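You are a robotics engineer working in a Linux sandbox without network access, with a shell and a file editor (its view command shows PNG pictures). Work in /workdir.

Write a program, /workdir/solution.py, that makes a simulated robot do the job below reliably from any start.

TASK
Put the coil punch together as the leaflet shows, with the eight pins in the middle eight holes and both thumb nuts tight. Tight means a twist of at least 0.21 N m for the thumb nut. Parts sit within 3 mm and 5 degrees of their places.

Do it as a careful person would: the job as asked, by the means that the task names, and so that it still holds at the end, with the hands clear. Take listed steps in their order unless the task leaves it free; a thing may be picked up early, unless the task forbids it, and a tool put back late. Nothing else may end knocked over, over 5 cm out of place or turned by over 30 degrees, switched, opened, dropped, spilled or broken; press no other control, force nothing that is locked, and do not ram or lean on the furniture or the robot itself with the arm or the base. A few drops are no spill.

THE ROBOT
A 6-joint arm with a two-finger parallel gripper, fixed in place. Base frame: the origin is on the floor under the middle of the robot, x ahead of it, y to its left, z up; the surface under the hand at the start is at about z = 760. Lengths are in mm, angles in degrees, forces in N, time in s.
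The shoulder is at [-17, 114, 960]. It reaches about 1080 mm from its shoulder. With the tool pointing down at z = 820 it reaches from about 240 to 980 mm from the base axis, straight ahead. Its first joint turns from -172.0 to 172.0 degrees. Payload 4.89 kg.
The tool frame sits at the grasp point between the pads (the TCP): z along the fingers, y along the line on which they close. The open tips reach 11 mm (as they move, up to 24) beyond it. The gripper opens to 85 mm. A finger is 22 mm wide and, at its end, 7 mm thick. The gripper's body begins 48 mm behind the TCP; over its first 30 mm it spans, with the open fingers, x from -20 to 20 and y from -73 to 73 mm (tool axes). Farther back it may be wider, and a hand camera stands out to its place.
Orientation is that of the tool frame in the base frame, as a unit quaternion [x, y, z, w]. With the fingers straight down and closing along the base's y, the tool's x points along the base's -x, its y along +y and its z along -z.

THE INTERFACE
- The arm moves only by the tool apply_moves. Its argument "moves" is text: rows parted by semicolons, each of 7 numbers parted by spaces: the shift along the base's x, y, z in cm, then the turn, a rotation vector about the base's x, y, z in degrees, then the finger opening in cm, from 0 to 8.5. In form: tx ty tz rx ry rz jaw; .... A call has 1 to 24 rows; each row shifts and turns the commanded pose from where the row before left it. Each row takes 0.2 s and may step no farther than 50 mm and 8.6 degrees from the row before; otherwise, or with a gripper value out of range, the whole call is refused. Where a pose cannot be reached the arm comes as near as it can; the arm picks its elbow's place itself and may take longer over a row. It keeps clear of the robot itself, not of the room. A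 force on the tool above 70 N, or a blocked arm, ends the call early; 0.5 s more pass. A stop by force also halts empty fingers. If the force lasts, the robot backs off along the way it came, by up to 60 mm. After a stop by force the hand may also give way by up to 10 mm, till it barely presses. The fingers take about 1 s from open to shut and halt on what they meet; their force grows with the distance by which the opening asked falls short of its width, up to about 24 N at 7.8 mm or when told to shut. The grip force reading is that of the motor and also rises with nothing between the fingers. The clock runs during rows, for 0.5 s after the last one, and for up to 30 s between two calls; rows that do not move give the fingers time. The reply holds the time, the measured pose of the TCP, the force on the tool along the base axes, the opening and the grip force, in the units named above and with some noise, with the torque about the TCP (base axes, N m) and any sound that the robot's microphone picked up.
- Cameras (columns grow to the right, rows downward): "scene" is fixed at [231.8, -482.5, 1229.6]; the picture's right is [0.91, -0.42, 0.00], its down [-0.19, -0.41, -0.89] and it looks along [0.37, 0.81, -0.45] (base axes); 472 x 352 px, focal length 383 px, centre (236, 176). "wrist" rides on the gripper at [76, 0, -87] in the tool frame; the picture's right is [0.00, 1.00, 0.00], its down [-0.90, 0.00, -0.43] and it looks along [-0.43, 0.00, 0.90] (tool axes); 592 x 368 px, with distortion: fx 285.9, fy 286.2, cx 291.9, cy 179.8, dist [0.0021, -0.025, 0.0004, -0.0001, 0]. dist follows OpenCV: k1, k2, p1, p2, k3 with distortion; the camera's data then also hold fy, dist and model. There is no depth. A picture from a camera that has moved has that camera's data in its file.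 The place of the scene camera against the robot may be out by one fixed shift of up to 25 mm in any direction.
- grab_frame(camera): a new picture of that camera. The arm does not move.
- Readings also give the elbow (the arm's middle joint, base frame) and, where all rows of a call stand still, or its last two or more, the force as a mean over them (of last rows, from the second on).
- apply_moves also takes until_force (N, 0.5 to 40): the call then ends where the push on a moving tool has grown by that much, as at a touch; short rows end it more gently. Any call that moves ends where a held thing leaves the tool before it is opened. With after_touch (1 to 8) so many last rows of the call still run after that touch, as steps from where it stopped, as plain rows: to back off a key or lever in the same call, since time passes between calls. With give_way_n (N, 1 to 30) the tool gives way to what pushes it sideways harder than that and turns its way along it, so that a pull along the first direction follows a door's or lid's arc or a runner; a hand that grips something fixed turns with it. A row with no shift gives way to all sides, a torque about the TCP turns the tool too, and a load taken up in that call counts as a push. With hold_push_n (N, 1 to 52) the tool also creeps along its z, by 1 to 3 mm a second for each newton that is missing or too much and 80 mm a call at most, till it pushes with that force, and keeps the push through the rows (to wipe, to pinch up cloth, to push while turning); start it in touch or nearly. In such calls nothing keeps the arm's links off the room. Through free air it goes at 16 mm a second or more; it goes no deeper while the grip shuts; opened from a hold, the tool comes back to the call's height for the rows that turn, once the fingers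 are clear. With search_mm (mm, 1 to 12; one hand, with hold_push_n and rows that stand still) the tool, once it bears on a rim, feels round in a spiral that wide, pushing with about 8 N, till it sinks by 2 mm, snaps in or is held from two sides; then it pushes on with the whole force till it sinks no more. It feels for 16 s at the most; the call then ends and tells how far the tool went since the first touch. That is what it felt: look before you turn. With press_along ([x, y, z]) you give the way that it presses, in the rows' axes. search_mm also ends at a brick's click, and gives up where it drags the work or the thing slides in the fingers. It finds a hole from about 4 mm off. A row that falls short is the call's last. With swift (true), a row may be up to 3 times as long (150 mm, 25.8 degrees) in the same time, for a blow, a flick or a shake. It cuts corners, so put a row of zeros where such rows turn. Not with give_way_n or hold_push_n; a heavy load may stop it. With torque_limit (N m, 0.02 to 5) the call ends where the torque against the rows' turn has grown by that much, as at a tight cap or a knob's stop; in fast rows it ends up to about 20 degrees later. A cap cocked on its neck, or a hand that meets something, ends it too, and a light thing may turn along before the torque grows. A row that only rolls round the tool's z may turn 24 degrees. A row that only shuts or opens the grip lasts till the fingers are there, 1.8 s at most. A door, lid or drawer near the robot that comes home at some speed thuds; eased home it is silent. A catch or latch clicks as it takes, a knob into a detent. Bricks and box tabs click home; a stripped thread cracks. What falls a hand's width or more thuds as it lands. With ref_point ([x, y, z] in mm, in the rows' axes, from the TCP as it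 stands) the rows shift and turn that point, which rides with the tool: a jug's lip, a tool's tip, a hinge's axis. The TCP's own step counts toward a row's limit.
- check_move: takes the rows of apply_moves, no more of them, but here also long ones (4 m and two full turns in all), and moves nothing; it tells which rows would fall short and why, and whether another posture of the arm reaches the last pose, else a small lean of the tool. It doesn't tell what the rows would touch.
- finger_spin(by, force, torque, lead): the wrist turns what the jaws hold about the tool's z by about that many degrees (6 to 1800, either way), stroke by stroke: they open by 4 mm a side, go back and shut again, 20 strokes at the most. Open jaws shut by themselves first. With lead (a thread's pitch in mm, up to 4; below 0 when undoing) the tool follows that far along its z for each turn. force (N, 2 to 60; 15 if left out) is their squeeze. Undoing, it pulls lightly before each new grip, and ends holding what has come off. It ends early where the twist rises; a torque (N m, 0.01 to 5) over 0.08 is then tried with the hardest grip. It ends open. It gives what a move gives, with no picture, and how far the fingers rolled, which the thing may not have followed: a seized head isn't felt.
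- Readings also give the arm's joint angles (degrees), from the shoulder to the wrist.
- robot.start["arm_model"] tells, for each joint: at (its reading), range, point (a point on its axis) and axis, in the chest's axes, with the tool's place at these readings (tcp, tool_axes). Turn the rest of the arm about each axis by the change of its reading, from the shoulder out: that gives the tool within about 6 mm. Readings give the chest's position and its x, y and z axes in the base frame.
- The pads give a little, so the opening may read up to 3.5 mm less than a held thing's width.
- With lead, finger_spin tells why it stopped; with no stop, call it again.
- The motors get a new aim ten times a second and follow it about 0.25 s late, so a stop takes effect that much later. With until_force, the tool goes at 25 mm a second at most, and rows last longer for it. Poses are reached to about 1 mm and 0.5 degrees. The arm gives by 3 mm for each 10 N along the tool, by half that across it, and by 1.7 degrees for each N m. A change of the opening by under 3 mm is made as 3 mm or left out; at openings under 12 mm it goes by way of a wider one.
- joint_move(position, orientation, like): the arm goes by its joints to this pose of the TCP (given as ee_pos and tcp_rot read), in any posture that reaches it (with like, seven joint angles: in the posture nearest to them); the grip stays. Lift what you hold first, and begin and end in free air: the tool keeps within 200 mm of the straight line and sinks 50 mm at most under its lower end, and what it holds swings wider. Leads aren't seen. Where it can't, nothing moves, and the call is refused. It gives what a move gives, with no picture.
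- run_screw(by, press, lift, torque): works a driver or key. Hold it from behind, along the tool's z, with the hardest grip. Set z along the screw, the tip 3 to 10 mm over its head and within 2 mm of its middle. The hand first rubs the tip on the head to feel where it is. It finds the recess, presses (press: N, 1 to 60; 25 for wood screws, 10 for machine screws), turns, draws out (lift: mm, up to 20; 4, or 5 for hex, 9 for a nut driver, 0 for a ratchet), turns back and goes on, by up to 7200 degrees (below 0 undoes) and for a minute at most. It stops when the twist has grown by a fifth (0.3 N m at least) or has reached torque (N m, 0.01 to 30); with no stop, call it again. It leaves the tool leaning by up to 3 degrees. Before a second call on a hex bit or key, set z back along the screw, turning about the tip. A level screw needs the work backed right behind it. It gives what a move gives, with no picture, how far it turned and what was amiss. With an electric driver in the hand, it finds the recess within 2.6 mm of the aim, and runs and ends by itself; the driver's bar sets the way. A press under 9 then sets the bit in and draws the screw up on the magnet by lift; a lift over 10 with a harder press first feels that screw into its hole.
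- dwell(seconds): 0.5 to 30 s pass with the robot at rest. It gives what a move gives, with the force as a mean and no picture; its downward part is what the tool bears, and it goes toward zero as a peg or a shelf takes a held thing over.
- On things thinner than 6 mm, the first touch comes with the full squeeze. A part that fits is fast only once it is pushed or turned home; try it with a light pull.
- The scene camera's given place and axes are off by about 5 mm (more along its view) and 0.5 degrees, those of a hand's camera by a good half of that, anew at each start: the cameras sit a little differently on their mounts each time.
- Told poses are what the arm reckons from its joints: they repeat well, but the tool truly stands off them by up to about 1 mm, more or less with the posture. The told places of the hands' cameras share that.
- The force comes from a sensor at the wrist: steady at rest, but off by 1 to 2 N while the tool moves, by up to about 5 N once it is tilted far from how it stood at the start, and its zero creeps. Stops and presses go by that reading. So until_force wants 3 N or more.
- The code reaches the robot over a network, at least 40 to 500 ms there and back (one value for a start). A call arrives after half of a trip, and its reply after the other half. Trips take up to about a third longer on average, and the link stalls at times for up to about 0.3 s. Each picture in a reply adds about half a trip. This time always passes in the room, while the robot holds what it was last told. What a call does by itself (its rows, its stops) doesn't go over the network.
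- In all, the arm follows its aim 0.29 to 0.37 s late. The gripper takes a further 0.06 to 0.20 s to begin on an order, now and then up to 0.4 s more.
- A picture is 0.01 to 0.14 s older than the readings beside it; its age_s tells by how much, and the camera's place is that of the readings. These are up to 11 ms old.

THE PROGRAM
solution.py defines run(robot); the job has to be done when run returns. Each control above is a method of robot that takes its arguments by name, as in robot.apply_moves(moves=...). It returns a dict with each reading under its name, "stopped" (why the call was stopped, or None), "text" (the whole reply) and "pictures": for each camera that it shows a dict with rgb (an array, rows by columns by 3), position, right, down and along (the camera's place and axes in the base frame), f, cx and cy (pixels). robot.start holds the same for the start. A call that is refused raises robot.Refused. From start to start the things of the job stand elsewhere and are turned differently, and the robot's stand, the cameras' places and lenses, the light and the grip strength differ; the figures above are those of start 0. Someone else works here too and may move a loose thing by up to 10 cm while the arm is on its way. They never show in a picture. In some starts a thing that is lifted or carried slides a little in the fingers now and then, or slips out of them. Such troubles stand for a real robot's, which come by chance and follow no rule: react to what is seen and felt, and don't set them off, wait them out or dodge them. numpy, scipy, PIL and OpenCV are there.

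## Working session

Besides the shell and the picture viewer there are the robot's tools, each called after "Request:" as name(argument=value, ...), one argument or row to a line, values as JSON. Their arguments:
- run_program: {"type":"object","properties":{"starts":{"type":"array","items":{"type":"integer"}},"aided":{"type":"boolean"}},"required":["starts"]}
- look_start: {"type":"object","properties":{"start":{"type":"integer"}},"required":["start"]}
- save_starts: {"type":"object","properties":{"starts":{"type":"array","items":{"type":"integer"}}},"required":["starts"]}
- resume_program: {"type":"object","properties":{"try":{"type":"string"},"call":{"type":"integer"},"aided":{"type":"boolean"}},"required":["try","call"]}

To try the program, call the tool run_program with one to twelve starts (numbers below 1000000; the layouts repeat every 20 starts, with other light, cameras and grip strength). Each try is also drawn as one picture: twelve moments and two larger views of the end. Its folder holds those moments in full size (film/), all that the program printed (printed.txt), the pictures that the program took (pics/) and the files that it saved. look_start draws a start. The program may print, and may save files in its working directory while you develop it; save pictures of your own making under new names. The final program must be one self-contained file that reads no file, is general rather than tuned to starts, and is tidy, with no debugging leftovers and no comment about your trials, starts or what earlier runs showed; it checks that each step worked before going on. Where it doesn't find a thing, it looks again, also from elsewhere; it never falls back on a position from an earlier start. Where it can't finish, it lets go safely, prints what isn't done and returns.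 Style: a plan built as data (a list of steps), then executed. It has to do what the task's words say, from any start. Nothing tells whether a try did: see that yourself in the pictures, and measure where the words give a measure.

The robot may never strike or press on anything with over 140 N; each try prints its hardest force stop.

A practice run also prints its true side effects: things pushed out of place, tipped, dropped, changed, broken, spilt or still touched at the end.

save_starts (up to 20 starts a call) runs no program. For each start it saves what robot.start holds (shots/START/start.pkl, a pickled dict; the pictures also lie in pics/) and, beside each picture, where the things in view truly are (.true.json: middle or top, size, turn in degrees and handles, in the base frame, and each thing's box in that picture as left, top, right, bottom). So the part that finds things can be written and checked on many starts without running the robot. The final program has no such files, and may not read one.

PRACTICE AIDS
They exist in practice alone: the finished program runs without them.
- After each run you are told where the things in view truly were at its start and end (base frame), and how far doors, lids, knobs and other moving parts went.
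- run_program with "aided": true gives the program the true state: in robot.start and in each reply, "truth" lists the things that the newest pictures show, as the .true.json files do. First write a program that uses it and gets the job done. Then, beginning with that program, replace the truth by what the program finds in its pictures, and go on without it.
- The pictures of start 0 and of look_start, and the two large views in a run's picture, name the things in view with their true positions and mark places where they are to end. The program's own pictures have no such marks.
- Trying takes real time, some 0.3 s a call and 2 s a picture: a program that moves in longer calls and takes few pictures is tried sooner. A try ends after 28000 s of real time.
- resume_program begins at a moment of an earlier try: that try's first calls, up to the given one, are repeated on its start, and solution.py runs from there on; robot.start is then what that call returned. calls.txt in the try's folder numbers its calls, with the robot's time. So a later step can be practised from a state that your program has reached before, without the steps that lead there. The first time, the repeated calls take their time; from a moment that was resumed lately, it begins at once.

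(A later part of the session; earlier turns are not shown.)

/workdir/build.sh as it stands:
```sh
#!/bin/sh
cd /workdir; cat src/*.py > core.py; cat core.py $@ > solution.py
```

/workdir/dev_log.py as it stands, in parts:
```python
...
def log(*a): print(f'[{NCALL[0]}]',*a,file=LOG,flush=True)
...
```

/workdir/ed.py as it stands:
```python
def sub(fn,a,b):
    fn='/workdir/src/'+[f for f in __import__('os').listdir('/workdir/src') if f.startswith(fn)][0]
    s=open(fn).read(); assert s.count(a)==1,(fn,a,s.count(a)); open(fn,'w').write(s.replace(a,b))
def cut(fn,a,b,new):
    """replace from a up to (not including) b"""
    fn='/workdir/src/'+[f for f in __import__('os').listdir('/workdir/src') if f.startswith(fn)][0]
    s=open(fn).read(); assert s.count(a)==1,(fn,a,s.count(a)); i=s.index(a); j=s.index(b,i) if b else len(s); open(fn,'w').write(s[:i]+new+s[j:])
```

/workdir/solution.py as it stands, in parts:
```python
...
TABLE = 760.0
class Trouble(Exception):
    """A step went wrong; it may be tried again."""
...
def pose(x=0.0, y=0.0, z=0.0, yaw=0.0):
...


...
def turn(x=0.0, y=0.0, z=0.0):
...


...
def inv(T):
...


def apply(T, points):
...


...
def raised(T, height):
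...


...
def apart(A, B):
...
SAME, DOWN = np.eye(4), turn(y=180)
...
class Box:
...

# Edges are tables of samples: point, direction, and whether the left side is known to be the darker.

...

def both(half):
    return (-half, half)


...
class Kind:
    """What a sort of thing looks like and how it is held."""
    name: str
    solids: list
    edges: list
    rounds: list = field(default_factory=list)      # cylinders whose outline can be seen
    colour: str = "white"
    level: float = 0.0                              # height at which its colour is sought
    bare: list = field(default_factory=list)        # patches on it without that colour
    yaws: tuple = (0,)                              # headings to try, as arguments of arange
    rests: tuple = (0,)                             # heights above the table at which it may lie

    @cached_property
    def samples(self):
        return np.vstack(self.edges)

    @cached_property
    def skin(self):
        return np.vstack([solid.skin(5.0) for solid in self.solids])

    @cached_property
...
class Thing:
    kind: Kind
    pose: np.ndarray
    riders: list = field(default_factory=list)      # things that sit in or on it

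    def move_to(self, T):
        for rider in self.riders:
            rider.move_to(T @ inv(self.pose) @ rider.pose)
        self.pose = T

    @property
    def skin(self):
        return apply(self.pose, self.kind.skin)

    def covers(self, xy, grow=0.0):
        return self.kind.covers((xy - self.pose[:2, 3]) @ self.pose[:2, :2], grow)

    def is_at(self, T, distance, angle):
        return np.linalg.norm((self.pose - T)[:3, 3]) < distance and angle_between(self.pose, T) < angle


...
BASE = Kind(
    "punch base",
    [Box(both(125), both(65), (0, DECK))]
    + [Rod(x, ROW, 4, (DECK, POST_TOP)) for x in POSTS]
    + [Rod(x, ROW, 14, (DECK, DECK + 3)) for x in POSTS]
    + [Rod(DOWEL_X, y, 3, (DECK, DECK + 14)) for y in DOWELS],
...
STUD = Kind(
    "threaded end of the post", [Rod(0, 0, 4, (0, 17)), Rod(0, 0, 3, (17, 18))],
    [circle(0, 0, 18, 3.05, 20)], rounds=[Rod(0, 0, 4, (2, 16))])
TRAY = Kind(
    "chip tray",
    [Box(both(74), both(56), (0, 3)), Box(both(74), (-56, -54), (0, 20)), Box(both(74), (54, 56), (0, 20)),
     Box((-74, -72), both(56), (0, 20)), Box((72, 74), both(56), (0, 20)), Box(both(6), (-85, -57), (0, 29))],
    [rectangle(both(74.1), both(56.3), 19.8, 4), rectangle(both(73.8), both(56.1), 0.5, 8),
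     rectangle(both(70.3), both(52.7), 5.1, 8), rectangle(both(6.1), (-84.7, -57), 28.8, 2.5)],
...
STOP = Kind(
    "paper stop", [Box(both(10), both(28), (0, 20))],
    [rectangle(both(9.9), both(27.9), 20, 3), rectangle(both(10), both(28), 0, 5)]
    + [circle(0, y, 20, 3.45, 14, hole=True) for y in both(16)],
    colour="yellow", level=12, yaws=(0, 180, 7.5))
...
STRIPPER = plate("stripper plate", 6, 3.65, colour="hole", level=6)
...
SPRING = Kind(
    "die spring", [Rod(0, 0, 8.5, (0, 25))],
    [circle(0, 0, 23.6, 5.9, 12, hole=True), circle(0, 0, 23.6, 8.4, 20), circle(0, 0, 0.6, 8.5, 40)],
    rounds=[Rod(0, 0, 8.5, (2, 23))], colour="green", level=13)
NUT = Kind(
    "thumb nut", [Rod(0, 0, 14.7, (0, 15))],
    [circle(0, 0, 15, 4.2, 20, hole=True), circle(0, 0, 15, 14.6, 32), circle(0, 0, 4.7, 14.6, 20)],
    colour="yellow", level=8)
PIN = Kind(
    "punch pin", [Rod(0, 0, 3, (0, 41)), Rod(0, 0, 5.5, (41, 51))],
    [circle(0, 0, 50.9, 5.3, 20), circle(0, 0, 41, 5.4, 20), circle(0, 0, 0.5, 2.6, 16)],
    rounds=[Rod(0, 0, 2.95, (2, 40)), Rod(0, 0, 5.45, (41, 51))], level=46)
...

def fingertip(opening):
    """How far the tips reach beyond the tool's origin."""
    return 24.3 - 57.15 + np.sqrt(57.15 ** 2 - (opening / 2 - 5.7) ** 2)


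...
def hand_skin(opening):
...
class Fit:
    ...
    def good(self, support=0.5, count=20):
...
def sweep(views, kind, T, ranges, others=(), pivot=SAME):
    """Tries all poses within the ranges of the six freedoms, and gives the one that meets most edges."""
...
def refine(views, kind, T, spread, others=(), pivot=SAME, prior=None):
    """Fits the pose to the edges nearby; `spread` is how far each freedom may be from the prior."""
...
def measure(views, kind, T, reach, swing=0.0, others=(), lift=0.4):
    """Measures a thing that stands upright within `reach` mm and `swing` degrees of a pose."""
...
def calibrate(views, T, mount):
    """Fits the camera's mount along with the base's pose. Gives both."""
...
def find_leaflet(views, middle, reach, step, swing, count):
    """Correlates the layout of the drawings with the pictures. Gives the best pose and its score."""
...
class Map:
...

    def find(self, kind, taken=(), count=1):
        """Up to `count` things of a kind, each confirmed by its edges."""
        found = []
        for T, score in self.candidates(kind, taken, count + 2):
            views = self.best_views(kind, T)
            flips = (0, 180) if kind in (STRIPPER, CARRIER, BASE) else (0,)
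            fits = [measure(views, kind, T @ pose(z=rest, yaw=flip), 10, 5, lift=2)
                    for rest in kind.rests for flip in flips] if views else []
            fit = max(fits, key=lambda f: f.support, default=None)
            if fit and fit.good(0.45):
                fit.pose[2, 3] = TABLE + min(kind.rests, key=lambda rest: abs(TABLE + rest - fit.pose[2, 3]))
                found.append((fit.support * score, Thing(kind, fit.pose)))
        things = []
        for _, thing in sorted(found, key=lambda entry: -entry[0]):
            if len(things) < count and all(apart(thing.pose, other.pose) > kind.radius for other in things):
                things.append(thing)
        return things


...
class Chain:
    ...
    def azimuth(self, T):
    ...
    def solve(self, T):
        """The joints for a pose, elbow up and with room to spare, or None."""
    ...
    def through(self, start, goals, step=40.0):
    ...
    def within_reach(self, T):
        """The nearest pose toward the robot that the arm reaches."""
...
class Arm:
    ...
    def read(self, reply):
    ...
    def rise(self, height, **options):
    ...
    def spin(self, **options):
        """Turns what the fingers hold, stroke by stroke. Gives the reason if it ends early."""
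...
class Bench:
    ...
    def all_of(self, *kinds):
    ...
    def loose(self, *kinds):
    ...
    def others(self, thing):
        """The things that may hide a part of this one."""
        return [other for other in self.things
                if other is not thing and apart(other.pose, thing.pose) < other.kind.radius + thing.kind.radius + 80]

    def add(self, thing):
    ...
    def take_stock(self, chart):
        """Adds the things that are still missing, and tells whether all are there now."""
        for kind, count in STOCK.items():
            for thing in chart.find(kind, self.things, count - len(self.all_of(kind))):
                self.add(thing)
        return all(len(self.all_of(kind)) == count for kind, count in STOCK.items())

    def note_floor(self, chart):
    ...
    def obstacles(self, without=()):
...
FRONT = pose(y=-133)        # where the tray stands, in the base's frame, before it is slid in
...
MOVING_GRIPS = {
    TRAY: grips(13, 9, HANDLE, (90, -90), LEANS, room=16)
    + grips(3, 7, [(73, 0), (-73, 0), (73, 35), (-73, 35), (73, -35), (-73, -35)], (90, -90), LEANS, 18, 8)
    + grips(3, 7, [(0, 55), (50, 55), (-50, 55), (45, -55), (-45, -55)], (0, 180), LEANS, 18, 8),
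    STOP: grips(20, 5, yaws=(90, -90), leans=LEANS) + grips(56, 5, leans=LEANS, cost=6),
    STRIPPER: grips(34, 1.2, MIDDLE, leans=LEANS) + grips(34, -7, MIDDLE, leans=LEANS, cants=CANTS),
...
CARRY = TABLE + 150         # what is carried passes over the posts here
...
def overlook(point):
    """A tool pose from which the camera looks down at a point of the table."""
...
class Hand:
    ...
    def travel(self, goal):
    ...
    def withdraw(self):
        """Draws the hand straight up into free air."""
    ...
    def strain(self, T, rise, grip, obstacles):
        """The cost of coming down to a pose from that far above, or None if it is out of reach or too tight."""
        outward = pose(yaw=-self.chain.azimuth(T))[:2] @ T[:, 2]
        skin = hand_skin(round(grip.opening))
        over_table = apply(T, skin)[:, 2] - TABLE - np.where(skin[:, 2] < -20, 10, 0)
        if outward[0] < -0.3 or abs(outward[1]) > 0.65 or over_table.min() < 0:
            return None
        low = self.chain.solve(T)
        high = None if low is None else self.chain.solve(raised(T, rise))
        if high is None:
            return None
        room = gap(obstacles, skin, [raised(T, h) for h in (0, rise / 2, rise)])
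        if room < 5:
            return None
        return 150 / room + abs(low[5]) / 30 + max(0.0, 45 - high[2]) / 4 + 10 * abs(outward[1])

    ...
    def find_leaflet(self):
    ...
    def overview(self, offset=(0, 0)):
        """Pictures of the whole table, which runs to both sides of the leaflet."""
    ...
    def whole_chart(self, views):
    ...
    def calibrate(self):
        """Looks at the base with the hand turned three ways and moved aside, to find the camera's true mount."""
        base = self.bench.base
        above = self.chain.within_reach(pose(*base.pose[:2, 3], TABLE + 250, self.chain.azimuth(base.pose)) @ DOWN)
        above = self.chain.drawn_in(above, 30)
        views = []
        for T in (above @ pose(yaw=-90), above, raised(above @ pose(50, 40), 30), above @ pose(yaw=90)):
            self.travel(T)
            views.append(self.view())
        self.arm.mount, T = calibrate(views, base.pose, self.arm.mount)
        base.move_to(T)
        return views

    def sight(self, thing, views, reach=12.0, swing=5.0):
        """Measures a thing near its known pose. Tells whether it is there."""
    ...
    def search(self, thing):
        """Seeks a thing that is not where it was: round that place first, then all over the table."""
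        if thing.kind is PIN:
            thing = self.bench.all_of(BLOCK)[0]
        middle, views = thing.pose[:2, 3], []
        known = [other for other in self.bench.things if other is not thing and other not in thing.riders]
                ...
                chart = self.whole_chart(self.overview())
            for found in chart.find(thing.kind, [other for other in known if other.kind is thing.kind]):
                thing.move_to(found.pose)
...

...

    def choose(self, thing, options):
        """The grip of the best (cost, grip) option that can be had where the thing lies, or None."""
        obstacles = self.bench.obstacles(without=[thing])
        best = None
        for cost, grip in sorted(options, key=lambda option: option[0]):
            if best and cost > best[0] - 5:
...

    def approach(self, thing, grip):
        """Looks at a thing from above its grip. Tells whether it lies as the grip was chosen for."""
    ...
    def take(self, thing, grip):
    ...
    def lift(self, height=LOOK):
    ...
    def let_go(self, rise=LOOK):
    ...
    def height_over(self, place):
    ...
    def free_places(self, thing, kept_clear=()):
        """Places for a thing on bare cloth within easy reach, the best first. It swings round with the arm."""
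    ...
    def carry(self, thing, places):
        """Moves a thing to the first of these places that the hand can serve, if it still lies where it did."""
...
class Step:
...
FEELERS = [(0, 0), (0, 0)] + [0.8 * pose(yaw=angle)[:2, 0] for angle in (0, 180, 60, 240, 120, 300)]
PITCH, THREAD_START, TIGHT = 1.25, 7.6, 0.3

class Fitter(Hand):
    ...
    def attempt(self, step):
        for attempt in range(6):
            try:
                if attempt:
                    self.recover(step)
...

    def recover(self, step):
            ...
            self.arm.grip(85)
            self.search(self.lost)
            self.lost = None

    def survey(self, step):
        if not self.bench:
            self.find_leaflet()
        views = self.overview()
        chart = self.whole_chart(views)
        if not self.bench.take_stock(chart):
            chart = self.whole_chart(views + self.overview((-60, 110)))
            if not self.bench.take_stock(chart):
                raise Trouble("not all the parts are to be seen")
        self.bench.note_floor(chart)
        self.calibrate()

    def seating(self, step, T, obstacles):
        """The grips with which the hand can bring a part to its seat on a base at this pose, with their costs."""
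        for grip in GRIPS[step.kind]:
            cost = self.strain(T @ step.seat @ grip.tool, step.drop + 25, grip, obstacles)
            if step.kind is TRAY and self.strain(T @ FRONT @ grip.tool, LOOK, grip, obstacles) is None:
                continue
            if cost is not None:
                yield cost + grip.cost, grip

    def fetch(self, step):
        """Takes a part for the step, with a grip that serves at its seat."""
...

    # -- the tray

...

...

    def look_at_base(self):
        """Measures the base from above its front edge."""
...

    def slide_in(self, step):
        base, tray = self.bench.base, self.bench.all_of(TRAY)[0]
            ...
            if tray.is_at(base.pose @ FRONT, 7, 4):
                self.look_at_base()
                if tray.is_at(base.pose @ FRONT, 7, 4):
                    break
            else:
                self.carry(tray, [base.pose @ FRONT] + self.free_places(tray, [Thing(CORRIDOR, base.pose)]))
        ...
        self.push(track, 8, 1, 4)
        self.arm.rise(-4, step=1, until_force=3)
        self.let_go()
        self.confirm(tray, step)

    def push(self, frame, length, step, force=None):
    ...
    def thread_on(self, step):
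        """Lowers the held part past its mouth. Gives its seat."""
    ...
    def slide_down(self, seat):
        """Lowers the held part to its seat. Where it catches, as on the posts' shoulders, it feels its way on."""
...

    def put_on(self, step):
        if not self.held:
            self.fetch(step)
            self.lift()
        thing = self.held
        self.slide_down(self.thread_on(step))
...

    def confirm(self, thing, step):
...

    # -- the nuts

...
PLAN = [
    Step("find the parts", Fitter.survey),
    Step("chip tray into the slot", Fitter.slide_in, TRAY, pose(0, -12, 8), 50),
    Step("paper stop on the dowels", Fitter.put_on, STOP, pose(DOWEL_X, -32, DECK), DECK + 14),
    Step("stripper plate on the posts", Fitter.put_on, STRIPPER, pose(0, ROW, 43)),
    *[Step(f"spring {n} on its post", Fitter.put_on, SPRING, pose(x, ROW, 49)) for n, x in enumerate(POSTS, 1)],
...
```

```bash
cd /workdir && python - <<'E'
from ed import *
# ---- shapes: fallen kinds
sub('b','''# Edges are tables of samples''','''class Tipped:
    """A solid that is turned into another pose."""

    def __init__(self, solid, T):
        self.solid, self.T = solid, T
        points = self.skin(2.0)
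        self.covers = Box(*np.c_[points.min(0), points.max(0)]).covers

    def cuts(self, eye, rays, grow):
        return self.solid.cuts(apply(inv(self.T), eye), rays @ self.T[:3, :3], grow)

    def skin(self, step):
        return apply(self.T, self.solid.skin(step))

    def flanks(self, eye):
        return tipped_edges(self.solid.flanks(apply(inv(self.T), eye)), self.T)


# Edges are tables of samples''')
sub('b','''def both(half):''','''def tipped_edges(edges, T):
    return np.c_[apply(T, edges[:, :3]), edges[:, 3:6] @ T[:3, :3].T, edges[:, 6]]


def both(half):''')
sub('b','''    rests: tuple = (0,)                             # heights above the table at which it may lie
''','''    rests: tuple = (0,)                             # heights above the table at which it may lie
    upright: tuple = None                           # of a fallen thing: its standing kind, and that kind's frame
''')
sub('b','''def fingertip(opening):''','''def fallen(kind, height, middle, slope=0.0, **looks):
    """The kind lying on its side, with its top toward x. The point at `middle` of its axis is that high."""
    T = pose(z=height) @ turn(y=90 - slope) @ pose(z=-middle)
    return Kind(kind.name, [Tipped(solid, T) for solid in kind.solids], [tipped_edges(kind.samples, T)],
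                [Tipped(rod, T) for rod in kind.rounds], level=height, upright=(kind, T), **looks)


FALLEN = {STOP: fallen(STOP, 10, 10, colour="yellow", yaws=(0, 180, 7.5)),
          SPRING: fallen(SPRING, 8.4, 12.5, colour="green", yaws=(0, 180, 10)),
          PIN: fallen(PIN, 4.5, 25, 3.5, colour="steel", yaws=(0, 360, 5))}


def fingertip(opening):''')
# ---- find with riders
sub('d','''    def find(self, kind, taken=(), count=1):
        """Up to `count` things of a kind, each confirmed by its edges."""''','''    def find(self, kind, taken=(), count=1, like=None):
        """Up to `count` things of a kind, each confirmed by its edges. They carry what the thing `like` carries."""''')
sub('d','''            fits = [measure(views, kind, T @ pose(z=rest, yaw=flip), 10, 5, lift=2)
                    for rest in kind.rests for flip in flips] if views else []
''','''            guesses = [T @ pose(z=rest, yaw=flip) for rest in kind.rests for flip in flips] if views else []
            fits = [measure(views, kind, guess, 10, 5, like.riders_at(guess) if like else (), 2) for guess in guesses]
''')
sub('b','''    @property
    def skin(self):
        return apply(self.pose''','''    def riders_at(self, T):
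        return [Thing(rider.kind, T @ inv(self.pose) @ rider.pose) for rider in self.riders]

    @property
    def skin(self):
        return apply(self.pose''')
sub('g','''[other for other in known if other.kind is thing.kind]):''','''[other for other in known if other.kind is thing.kind], like=thing):''')
sub('f','''        """The things that may hide a part of this one."""
        return [other for other in self.things
''','''        """The things that may hide a part of this one."""
        return [other for other in self.things * (thing.kind is not STUD)
''')
# ---- strain: margin on last joint, any lean
sub('g','''        outward = pose(yaw=-self.chain.azimuth(T))[:2] @ T[:, 2]
        skin = hand_skin(round(grip.opening))
        over_table = apply(T, skin)[:, 2] - TABLE - np.where(skin[:, 2] < -20, 10, 0)
        if outward[0] < -0.3 or abs(outward[1]) > 0.65 or over_table.min() < 0:
            return None
        low = self.chain.solve(T)
        high = None if low is None else self.chain.solve(raised(T, rise))
        if high is None:
            return None
''','''        skin = hand_skin(round(grip.opening))
        if (apply(T, skin)[:, 2] < TABLE + np.where(skin[:, 2] < -20, 8, 0)).any():
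            return None
        low = self.chain.solve(T)
        high = None if low is None or abs(low[5]) > 157 else self.chain.solve(raised(T, rise))
        if high is None:
            return None
''')
sub('g','''+ 10 * abs(outward[1])''','''+ abs(low[4] - 90) / 6''')
# ---- survey order
sub('g','''        self.arm.mount, T = calibrate(views, base.pose, self.arm.mount)
        base.move_to(T)
        return views
''','''        self.arm.mount, base.pose = calibrate(views, base.pose, self.arm.mount)
''')
cut('h','    def survey','    def seating','''    def survey(self, step):
        """Finds the base, calibrates the camera on it, and then finds all other parts."""
        if not self.bench:
            self.find_leaflet()
        bench, views = self.bench, self.overview(np.random.uniform(-1, 1, 2) * 40 * bool(self.tries))
        bench.things = self.whole_chart(views).find(BASE)
        if not bench.things:
            raise Trouble("the base is not to be seen")
        self.calibrate()
        for view in views:
            view.pose = view.tool @ self.arm.mount
        chart = self.whole_chart(views)
        if not bench.take_stock(chart):
            chart = self.whole_chart(views + self.overview((-60, 110)))
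            if not bench.take_stock(chart):
                raise Trouble("not all the parts are to be seen")
        bench.note_floor(chart)

''')
sub('h','''        for attempt in range(6):
            try:
                if attempt:''','''        for self.tries in range(6):
            try:
                if self.tries:''')
sub('f','''            for thing in chart.find(kind, self.things, count - len(self.all_of(kind))):
                self.add(thing)
''','''            missing = count - len(self.all_of(kind))
            for thing in chart.find(kind, self.things, missing) if missing else ():
                self.add(thing)
''')
cut('h','    def look_at_base','    def slide_in','')
sub('h','''                self.look_at_base()
                if tray.is_at(base.pose @ FRONT, 7, 4):
                    break
''','''                grip = self.grip_for(tray, step)
                self.travel(raised(base.pose @ pose(y=50) @ grip.tool, 160))
                if self.sight(base, [self.view()]) and tray.is_at(base.pose @ FRONT, 7, 4):
                    break
                self.search(base)
''')
cut('h','    def fetch','    # -- the tray','''    def grip_for(self, thing, step):
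        """The best grip that serves both where the thing lies and at its seat, or None."""
        base = self.bench.base
        apart_from_punch = self.bench.obstacles(without=[base, *base.riders, thing])
        around = apart_from_punch if self.on_guide(thing, step) else self.bench.obstacles(without=[thing])
        return self.choose(thing, self.seating(step, base.pose, apart_from_punch), around)

    def on_guide(self, thing, step):
        seat = self.bench.base.pose @ step.seat
        return apart(thing.pose, seat) < 4 and -3 < (thing.pose - seat)[2, 3] < step.drop

    def fetch(self, step):
        """Takes a part for the step. One that lies awkwardly is moved to a better place first."""
        for _ in range(5):
            thing = min(self.bench.loose(step.kind), key=lambda part: apart(part.pose, self.bench.base.pose @ step.seat))
            grip = self.grip_for(thing, step)
            if not grip:
                self.carry(thing, [place @ pose(yaw=yaw) for place in self.free_places(thing) for yaw in (35, -35, 0)])
            elif self.approach(thing, grip):
                return self.take(thing, grip)
        raise Trouble(f"the {step.kind.name} cannot be taken")

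''')
sub('g','''    def choose(self, thing, options):''','''    def choose(self, thing, options, obstacles):''')
sub('g','''        obstacles = self.bench.obstacles(without=[thing])
        best = None
''','''        best = None
''')
cut('h','    def put_on','    # -- the nuts','''    def hold_on_guide(self, step):
        """Gets a part into the fingers and past its mouth. Gives its seat."""
        if not self.held:
            self.fetch(step)
            if self.on_guide(self.held, step):
                return self.bench.base.pose @ step.seat
            self.lift()
        return self.thread_on(step)

    def put_on(self, step):
        self.slide_down(self.hold_on_guide(step))
        self.leave(step)

    def leave(self, step):
        """Lets go of the part, and checks by eye that it sits in its place."""
        thing, base = self.held, self.bench.base
        self.let_go()
        seat = thing.pose = base.pose @ step.seat
        fit = refine([self.view()], thing.kind, seat, (0.7, 0.7, 0.5, 0.3, 0.3, 0.3), self.bench.others(thing))
        if not (fit.good(0.5, 15) and thing.is_at(fit.pose, 3, 3)):
            self.lost = thing
            raise Trouble(f"the {thing.kind.name} is not seen in its place")
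        base.riders.append(thing)

    def seek_on_guide(self, thing, step):
        """Looks for a part in its seat or stuck above it. Tells whether it is there."""
        base = self.bench.base
        above = pose(*(base.pose @ step.seat)[:2, 3], TABLE + 200, self.chain.azimuth(base.pose)) @ DOWN
        views = []
        for aside in (pose(-20, 45), pose(-20, -45)):
            self.travel(self.chain.within_reach(above @ aside))
            views.append(self.view())
        others = [other for other in self.bench.things if other is not thing]
        if not self.sight(base, views):
            self.search(base)
            return False
        fits = []
        for height in np.arange(0, step.drop - 2, 8):
            T = raised(base.pose @ step.seat, height)
            T = sweep(views, thing.kind, T, (0, 0, 4, 0, 5 * (thing.kind.radius > 100), 0), others)
            fits.append(refine(views, thing.kind, T, (0.7, 0.7, 1, 0.5, 0.5, 0.3), others))
        fit = max(fits, key=lambda fit: fit.support)
        if fit.good(0.6, 30):
            thing.pose = fit.pose
        return fit.good(0.6, 30)

''')
sub('h','''        self.arm.rise(-4, step=1, until_force=3)
        self.let_go()
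        self.confirm(tray, step)
''','''        self.arm.rise(-4, step=1, until_force=3)
        self.leave(step)
''')
cut('h','''        if not self.held:
            self.fetch(step)
            self.lift()
        nut = self.held''','''

PLAN''','''        seat = self.hold_on_guide(step)
        if self.height_over(seat) > THREAD_START + 1:
            self.slide_down(raised(seat, THREAD_START))
        for _ in range(4):
            why = self.arm.spin(by=900, force=15, torque=TIGHT, lead=PITCH)
            if why:
                break
        if "torque asked" not in (why or "") or self.height_over(seat) > 2.5:
            self.lost = self.held
            self.let_go()
            raise Trouble(f"the thumb nut did not run down ({why})")
        self.leave(step)
''')
sub('h','''            self.search(self.lost)
            self.lost = None
''','''            near_seat = self.lost.kind is step.kind and apart(self.lost.pose, self.bench.base.pose @ step.seat) < 15
            if not (near_seat and self.seek_on_guide(self.lost, step)):
                self.search(self.lost)
            self.lost = None
''')
sub('h','7.6, 0.3','7.6, 0.32')
E
cat > dev_drop.py <<'E'

def drops(self, step):
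    rng=np.random.default_rng(int(self.arm.pose[0,3]*10)); b=self.bench; base=b.base
    for kind in (PIN,SPRING,PIN,STOP,NUT,PIN,SPRING,NUT,PIN,TRAY,STRIPPER):
        st=[s for s in PLAN0 if s.kind is kind][0]
        try:
            if kind is TRAY:
                t=b.all_of(TRAY)[0]; g=self.choose(t,[(g.cost,g) for g in MOVING_GRIPS[TRAY][:18]],b.obstacles(without=[t])); self.approach(t,g); self.take(t,g)
            else: self.fetch(st)
            t=self.held; self.lift(); p0=t.pose[:3,3]
            goal=base.pose@st.seat@pose(0,0,CARRY-TABLE-st.seat[2,3])@inv(self.hold)
            way=[raised(self.arm.aim,goal[2,3]-self.arm.aim[2,3]),goal]
            poses=self.chain.through(self.arm.aim,way); n=int(rng.integers(0,max(1,len(poses)-3)))
            jaw=self.arm.opening; rows=self.arm.rows(poses[:n+4]).split('; ')
            rows=[r if i<n else ' '.join(r.split()[:6]+['%.2f'%((jaw+8)/10)]) for i,r in enumerate(rows)]
            self.arm.read(self.arm.robot.apply_moves(moves='; '.join(rows))); self.arm.aim=self.arm.pose; self.held=None
            log('DROP',kind.name,'from',p0,'at',poses[n][:3,3],'end',self.arm.pose[:3,3]); b.things.remove(t)
            self.arm.grip(85); self.withdraw(); self.travel(overlook(poses[n][:2,3])); self.view()
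        except Trouble: pass
    self.overview()
    self.travel(overlook((600,b.base.pose[1,3]-100)))
PLAN0=PLAN[:]; PLAN[1:]=[Step('drops',drops)]
E
./build.sh dev_log.py dev_drop.py && python -m py_compile solution.py
```

```text
(no output)
```

Request:
run_program(
  starts=[42,48,56],
)

```text
start 42: the program ran to its end; ended at 382 s after 239 calls; force stops 0; side effects: none; picture: runs/032_start42/film.png
truly, at the start (base frame, mm): punch base middle [728.0, 342.0, 823.0], turned -94.0 degrees; chip tray middle [846.0, 74.0, 775.0], turned -166.0 degrees; paper stop middle [493.0, -7.0, 770.0], turned -27.0 degrees; stripper plate middle [603.0, 684.0, 777.0], turned -122.0 degrees; pin carrier middle [658.0, 650.0, 780.0], turned -122.0 degrees; pressure bar middle [713.0, 616.0, 784.0], turned -122.0 degrees; punch pin middle [655.0, 146.0, 790.0], turned -89.0 degrees; punch pin middle [656.0, 116.0, 790.0], turned -89.0 degrees; punch pin middle [656.0, 86.0, 790.0], turned -89.0 degrees; punch pin middle [656.0, 56.0, 790.0], turned -89.0 degrees; punch pin middle [691.0, 146.0, 790.0], turned -89.0 degrees; punch pin middle [692.0, 116.0, 790.0], turned -89.0 degrees; punch pin middle [692.0, 86.0, 790.0], turned -89.0 degrees; punch pin middle [692.0, 56.0, 790.0], turned -89.0 degrees; die spring middle [568.0, 464.0, 772.0], turned 25.0 degrees; die spring middle [598.0, 379.0, 772.0], turned 83.0 degrees
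truly, at the end (base frame, mm): punch base middle [728.0, 342.0, 823.0], turned -94.0 degrees; chip tray middle [836.0, 79.0, 775.0], turned -165.0 degrees; paper stop middle [552.0, 109.0, 770.0], turned -31.0 degrees; stripper plate middle [604.0, 684.0, 777.0], turned -122.0 degrees; pin carrier middle [658.0, 650.0, 780.0], turned -122.0 degrees; pressure bar middle [713.0, 616.0, 784.0], turned -122.0 degrees; punch pin middle [626.0, 146.0, 781.0], turned -91.0 degrees; punch pin middle [707.0, 177.0, 765.0], turned -69.0 degrees; punch pin middle [656.0, 86.0, 790.0], turned -89.0 degrees; punch pin middle [656.0, 56.0, 790.0], turned -89.0 degrees; punch pin middle [731.0, 338.0, 805.0], turned 22.0 degrees; punch pin middle [731.0, 157.0, 765.0], turned 46.0 degrees; punch pin middle [692.0, 86.0, 790.0], turned -89.0 degrees; punch pin middle [692.0, 56.0, 790.0], turned -89.0 degrees; die spring middle [568.0, 562.0, 768.0], turned -3.0 degrees; die spring middle [597.0, 379.0, 772.0], turned 85.0 degrees
The coil punch is put together.

start 48: the program ran to its end; ended at 457 s after 234 calls; force stops 0; side effects: none; picture: runs/032_start48/film.png
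truly, at the start (base frame, mm): punch base middle [732.0, 236.0, 823.0], turned -91.0 degrees; chip tray middle [850.0, -36.0, 775.0], turned -113.0 degrees; paper stop middle [587.0, 122.0, 770.0], turned -33.0 degrees; stripper plate middle [632.0, 549.0, 777.0], turned -91.0 degrees; pin carrier middle [697.0, 549.0, 780.0], turned -91.0 degrees; pressure bar middle [817.0, 510.0, 770.0], turned -89.0 degrees; punch pin middle [685.0, 65.0, 790.0], turned -96.0 degrees; punch pin middle [682.0, 35.0, 790.0], turned -96.0 degrees; punch pin middle [678.0, 5.0, 790.0], turned -96.0 degrees; punch pin middle [675.0, -24.0, 790.0], turned -96.0 degrees; punch pin middle [721.0, 61.0, 790.0], turned -96.0 degrees; punch pin middle [717.0, 31.0, 790.0], turned -96.0 degrees; punch pin middle [714.0, 1.0, 790.0], turned -96.0 degrees; punch pin middle [711.0, -28.0, 790.0], turned -96.0 degrees; die spring middle [572.0, 340.0, 772.0], turned -166.0 degrees; die spring middle [627.0, -73.0, 772.0], turned -139.0 degrees
truly, at the end (base frame, mm): punch base middle [732.0, 236.0, 823.0], turned -91.0 degrees; chip tray middle [841.0, -28.0, 775.0], turned -114.0 degrees; paper stop middle [622.0, 228.0, 770.0], turned 87.0 degrees; stripper plate middle [712.0, 369.0, 806.0], turned -93.0 degrees; pin carrier middle [697.0, 549.0, 780.0], turned -91.0 degrees; pressure bar middle [817.0, 510.0, 770.0], turned -89.0 degrees; punch pin middle [696.0, 98.0, 786.0], turned -75.0 degrees; punch pin middle [685.0, 91.0, 765.0], turned 99.0 degrees; punch pin middle [678.0, 5.0, 790.0], turned -96.0 degrees; punch pin middle [675.0, -24.0, 790.0], turned -96.0 degrees; punch pin middle [756.0, 92.0, 765.0], turned 93.0 degrees; punch pin middle [752.0, 185.0, 805.0],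 turned -9.0 degrees; punch pin middle [714.0, 1.0, 790.0], turned -96.0 degrees; punch pin middle [711.0, -28.0, 790.0], turned -96.0 degrees; die spring middle [575.0, 338.0, 772.0], turned 173.0 degrees; die spring middle [576.0, -109.0, 768.0], turned -39.0 degrees
The coil punch is put together.

start 56: the program ran to its end; ended at 349 s after 228 calls; force stops 0; side effects: none; picture: runs/032_start56/film.png
truly, at the start (base frame, mm): punch base middle [621.0, 204.0, 823.0], turned 6.0 degrees; chip tray middle [944.0, -73.0, 775.0], turned 31.0 degrees; paper stop middle [591.0, -190.0, 770.0], turned 44.0 degrees; stripper plate middle [626.0, 420.0, 777.0], turned -90.0 degrees; pin carrier middle [691.0, 420.0, 780.0], turned -90.0 degrees; pressure bar middle [756.0, 420.0, 784.0], turned -90.0 degrees; punch pin middle [717.0, -68.0, 790.0], turned -116.0 degrees; punch pin middle [704.0, -95.0, 790.0], turned -116.0 degrees; punch pin middle [691.0, -122.0, 790.0], turned -116.0 degrees; punch pin middle [678.0, -150.0, 790.0], turned -116.0 degrees; punch pin middle [749.0, -84.0, 790.0], turned -116.0 degrees; punch pin middle [736.0, -111.0, 790.0], turned -116.0 degrees; punch pin middle [723.0, -138.0, 790.0], turned -116.0 degrees; punch pin middle [710.0, -165.0, 790.0], turned -116.0 degrees; die spring middle [617.0, -45.0, 772.0], turned 41.0 degrees; die spring middle [399.0, -84.0, 772.0], turned -156.0 degrees
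truly, at the end (base frame, mm): 
The coil punch is put together.
```

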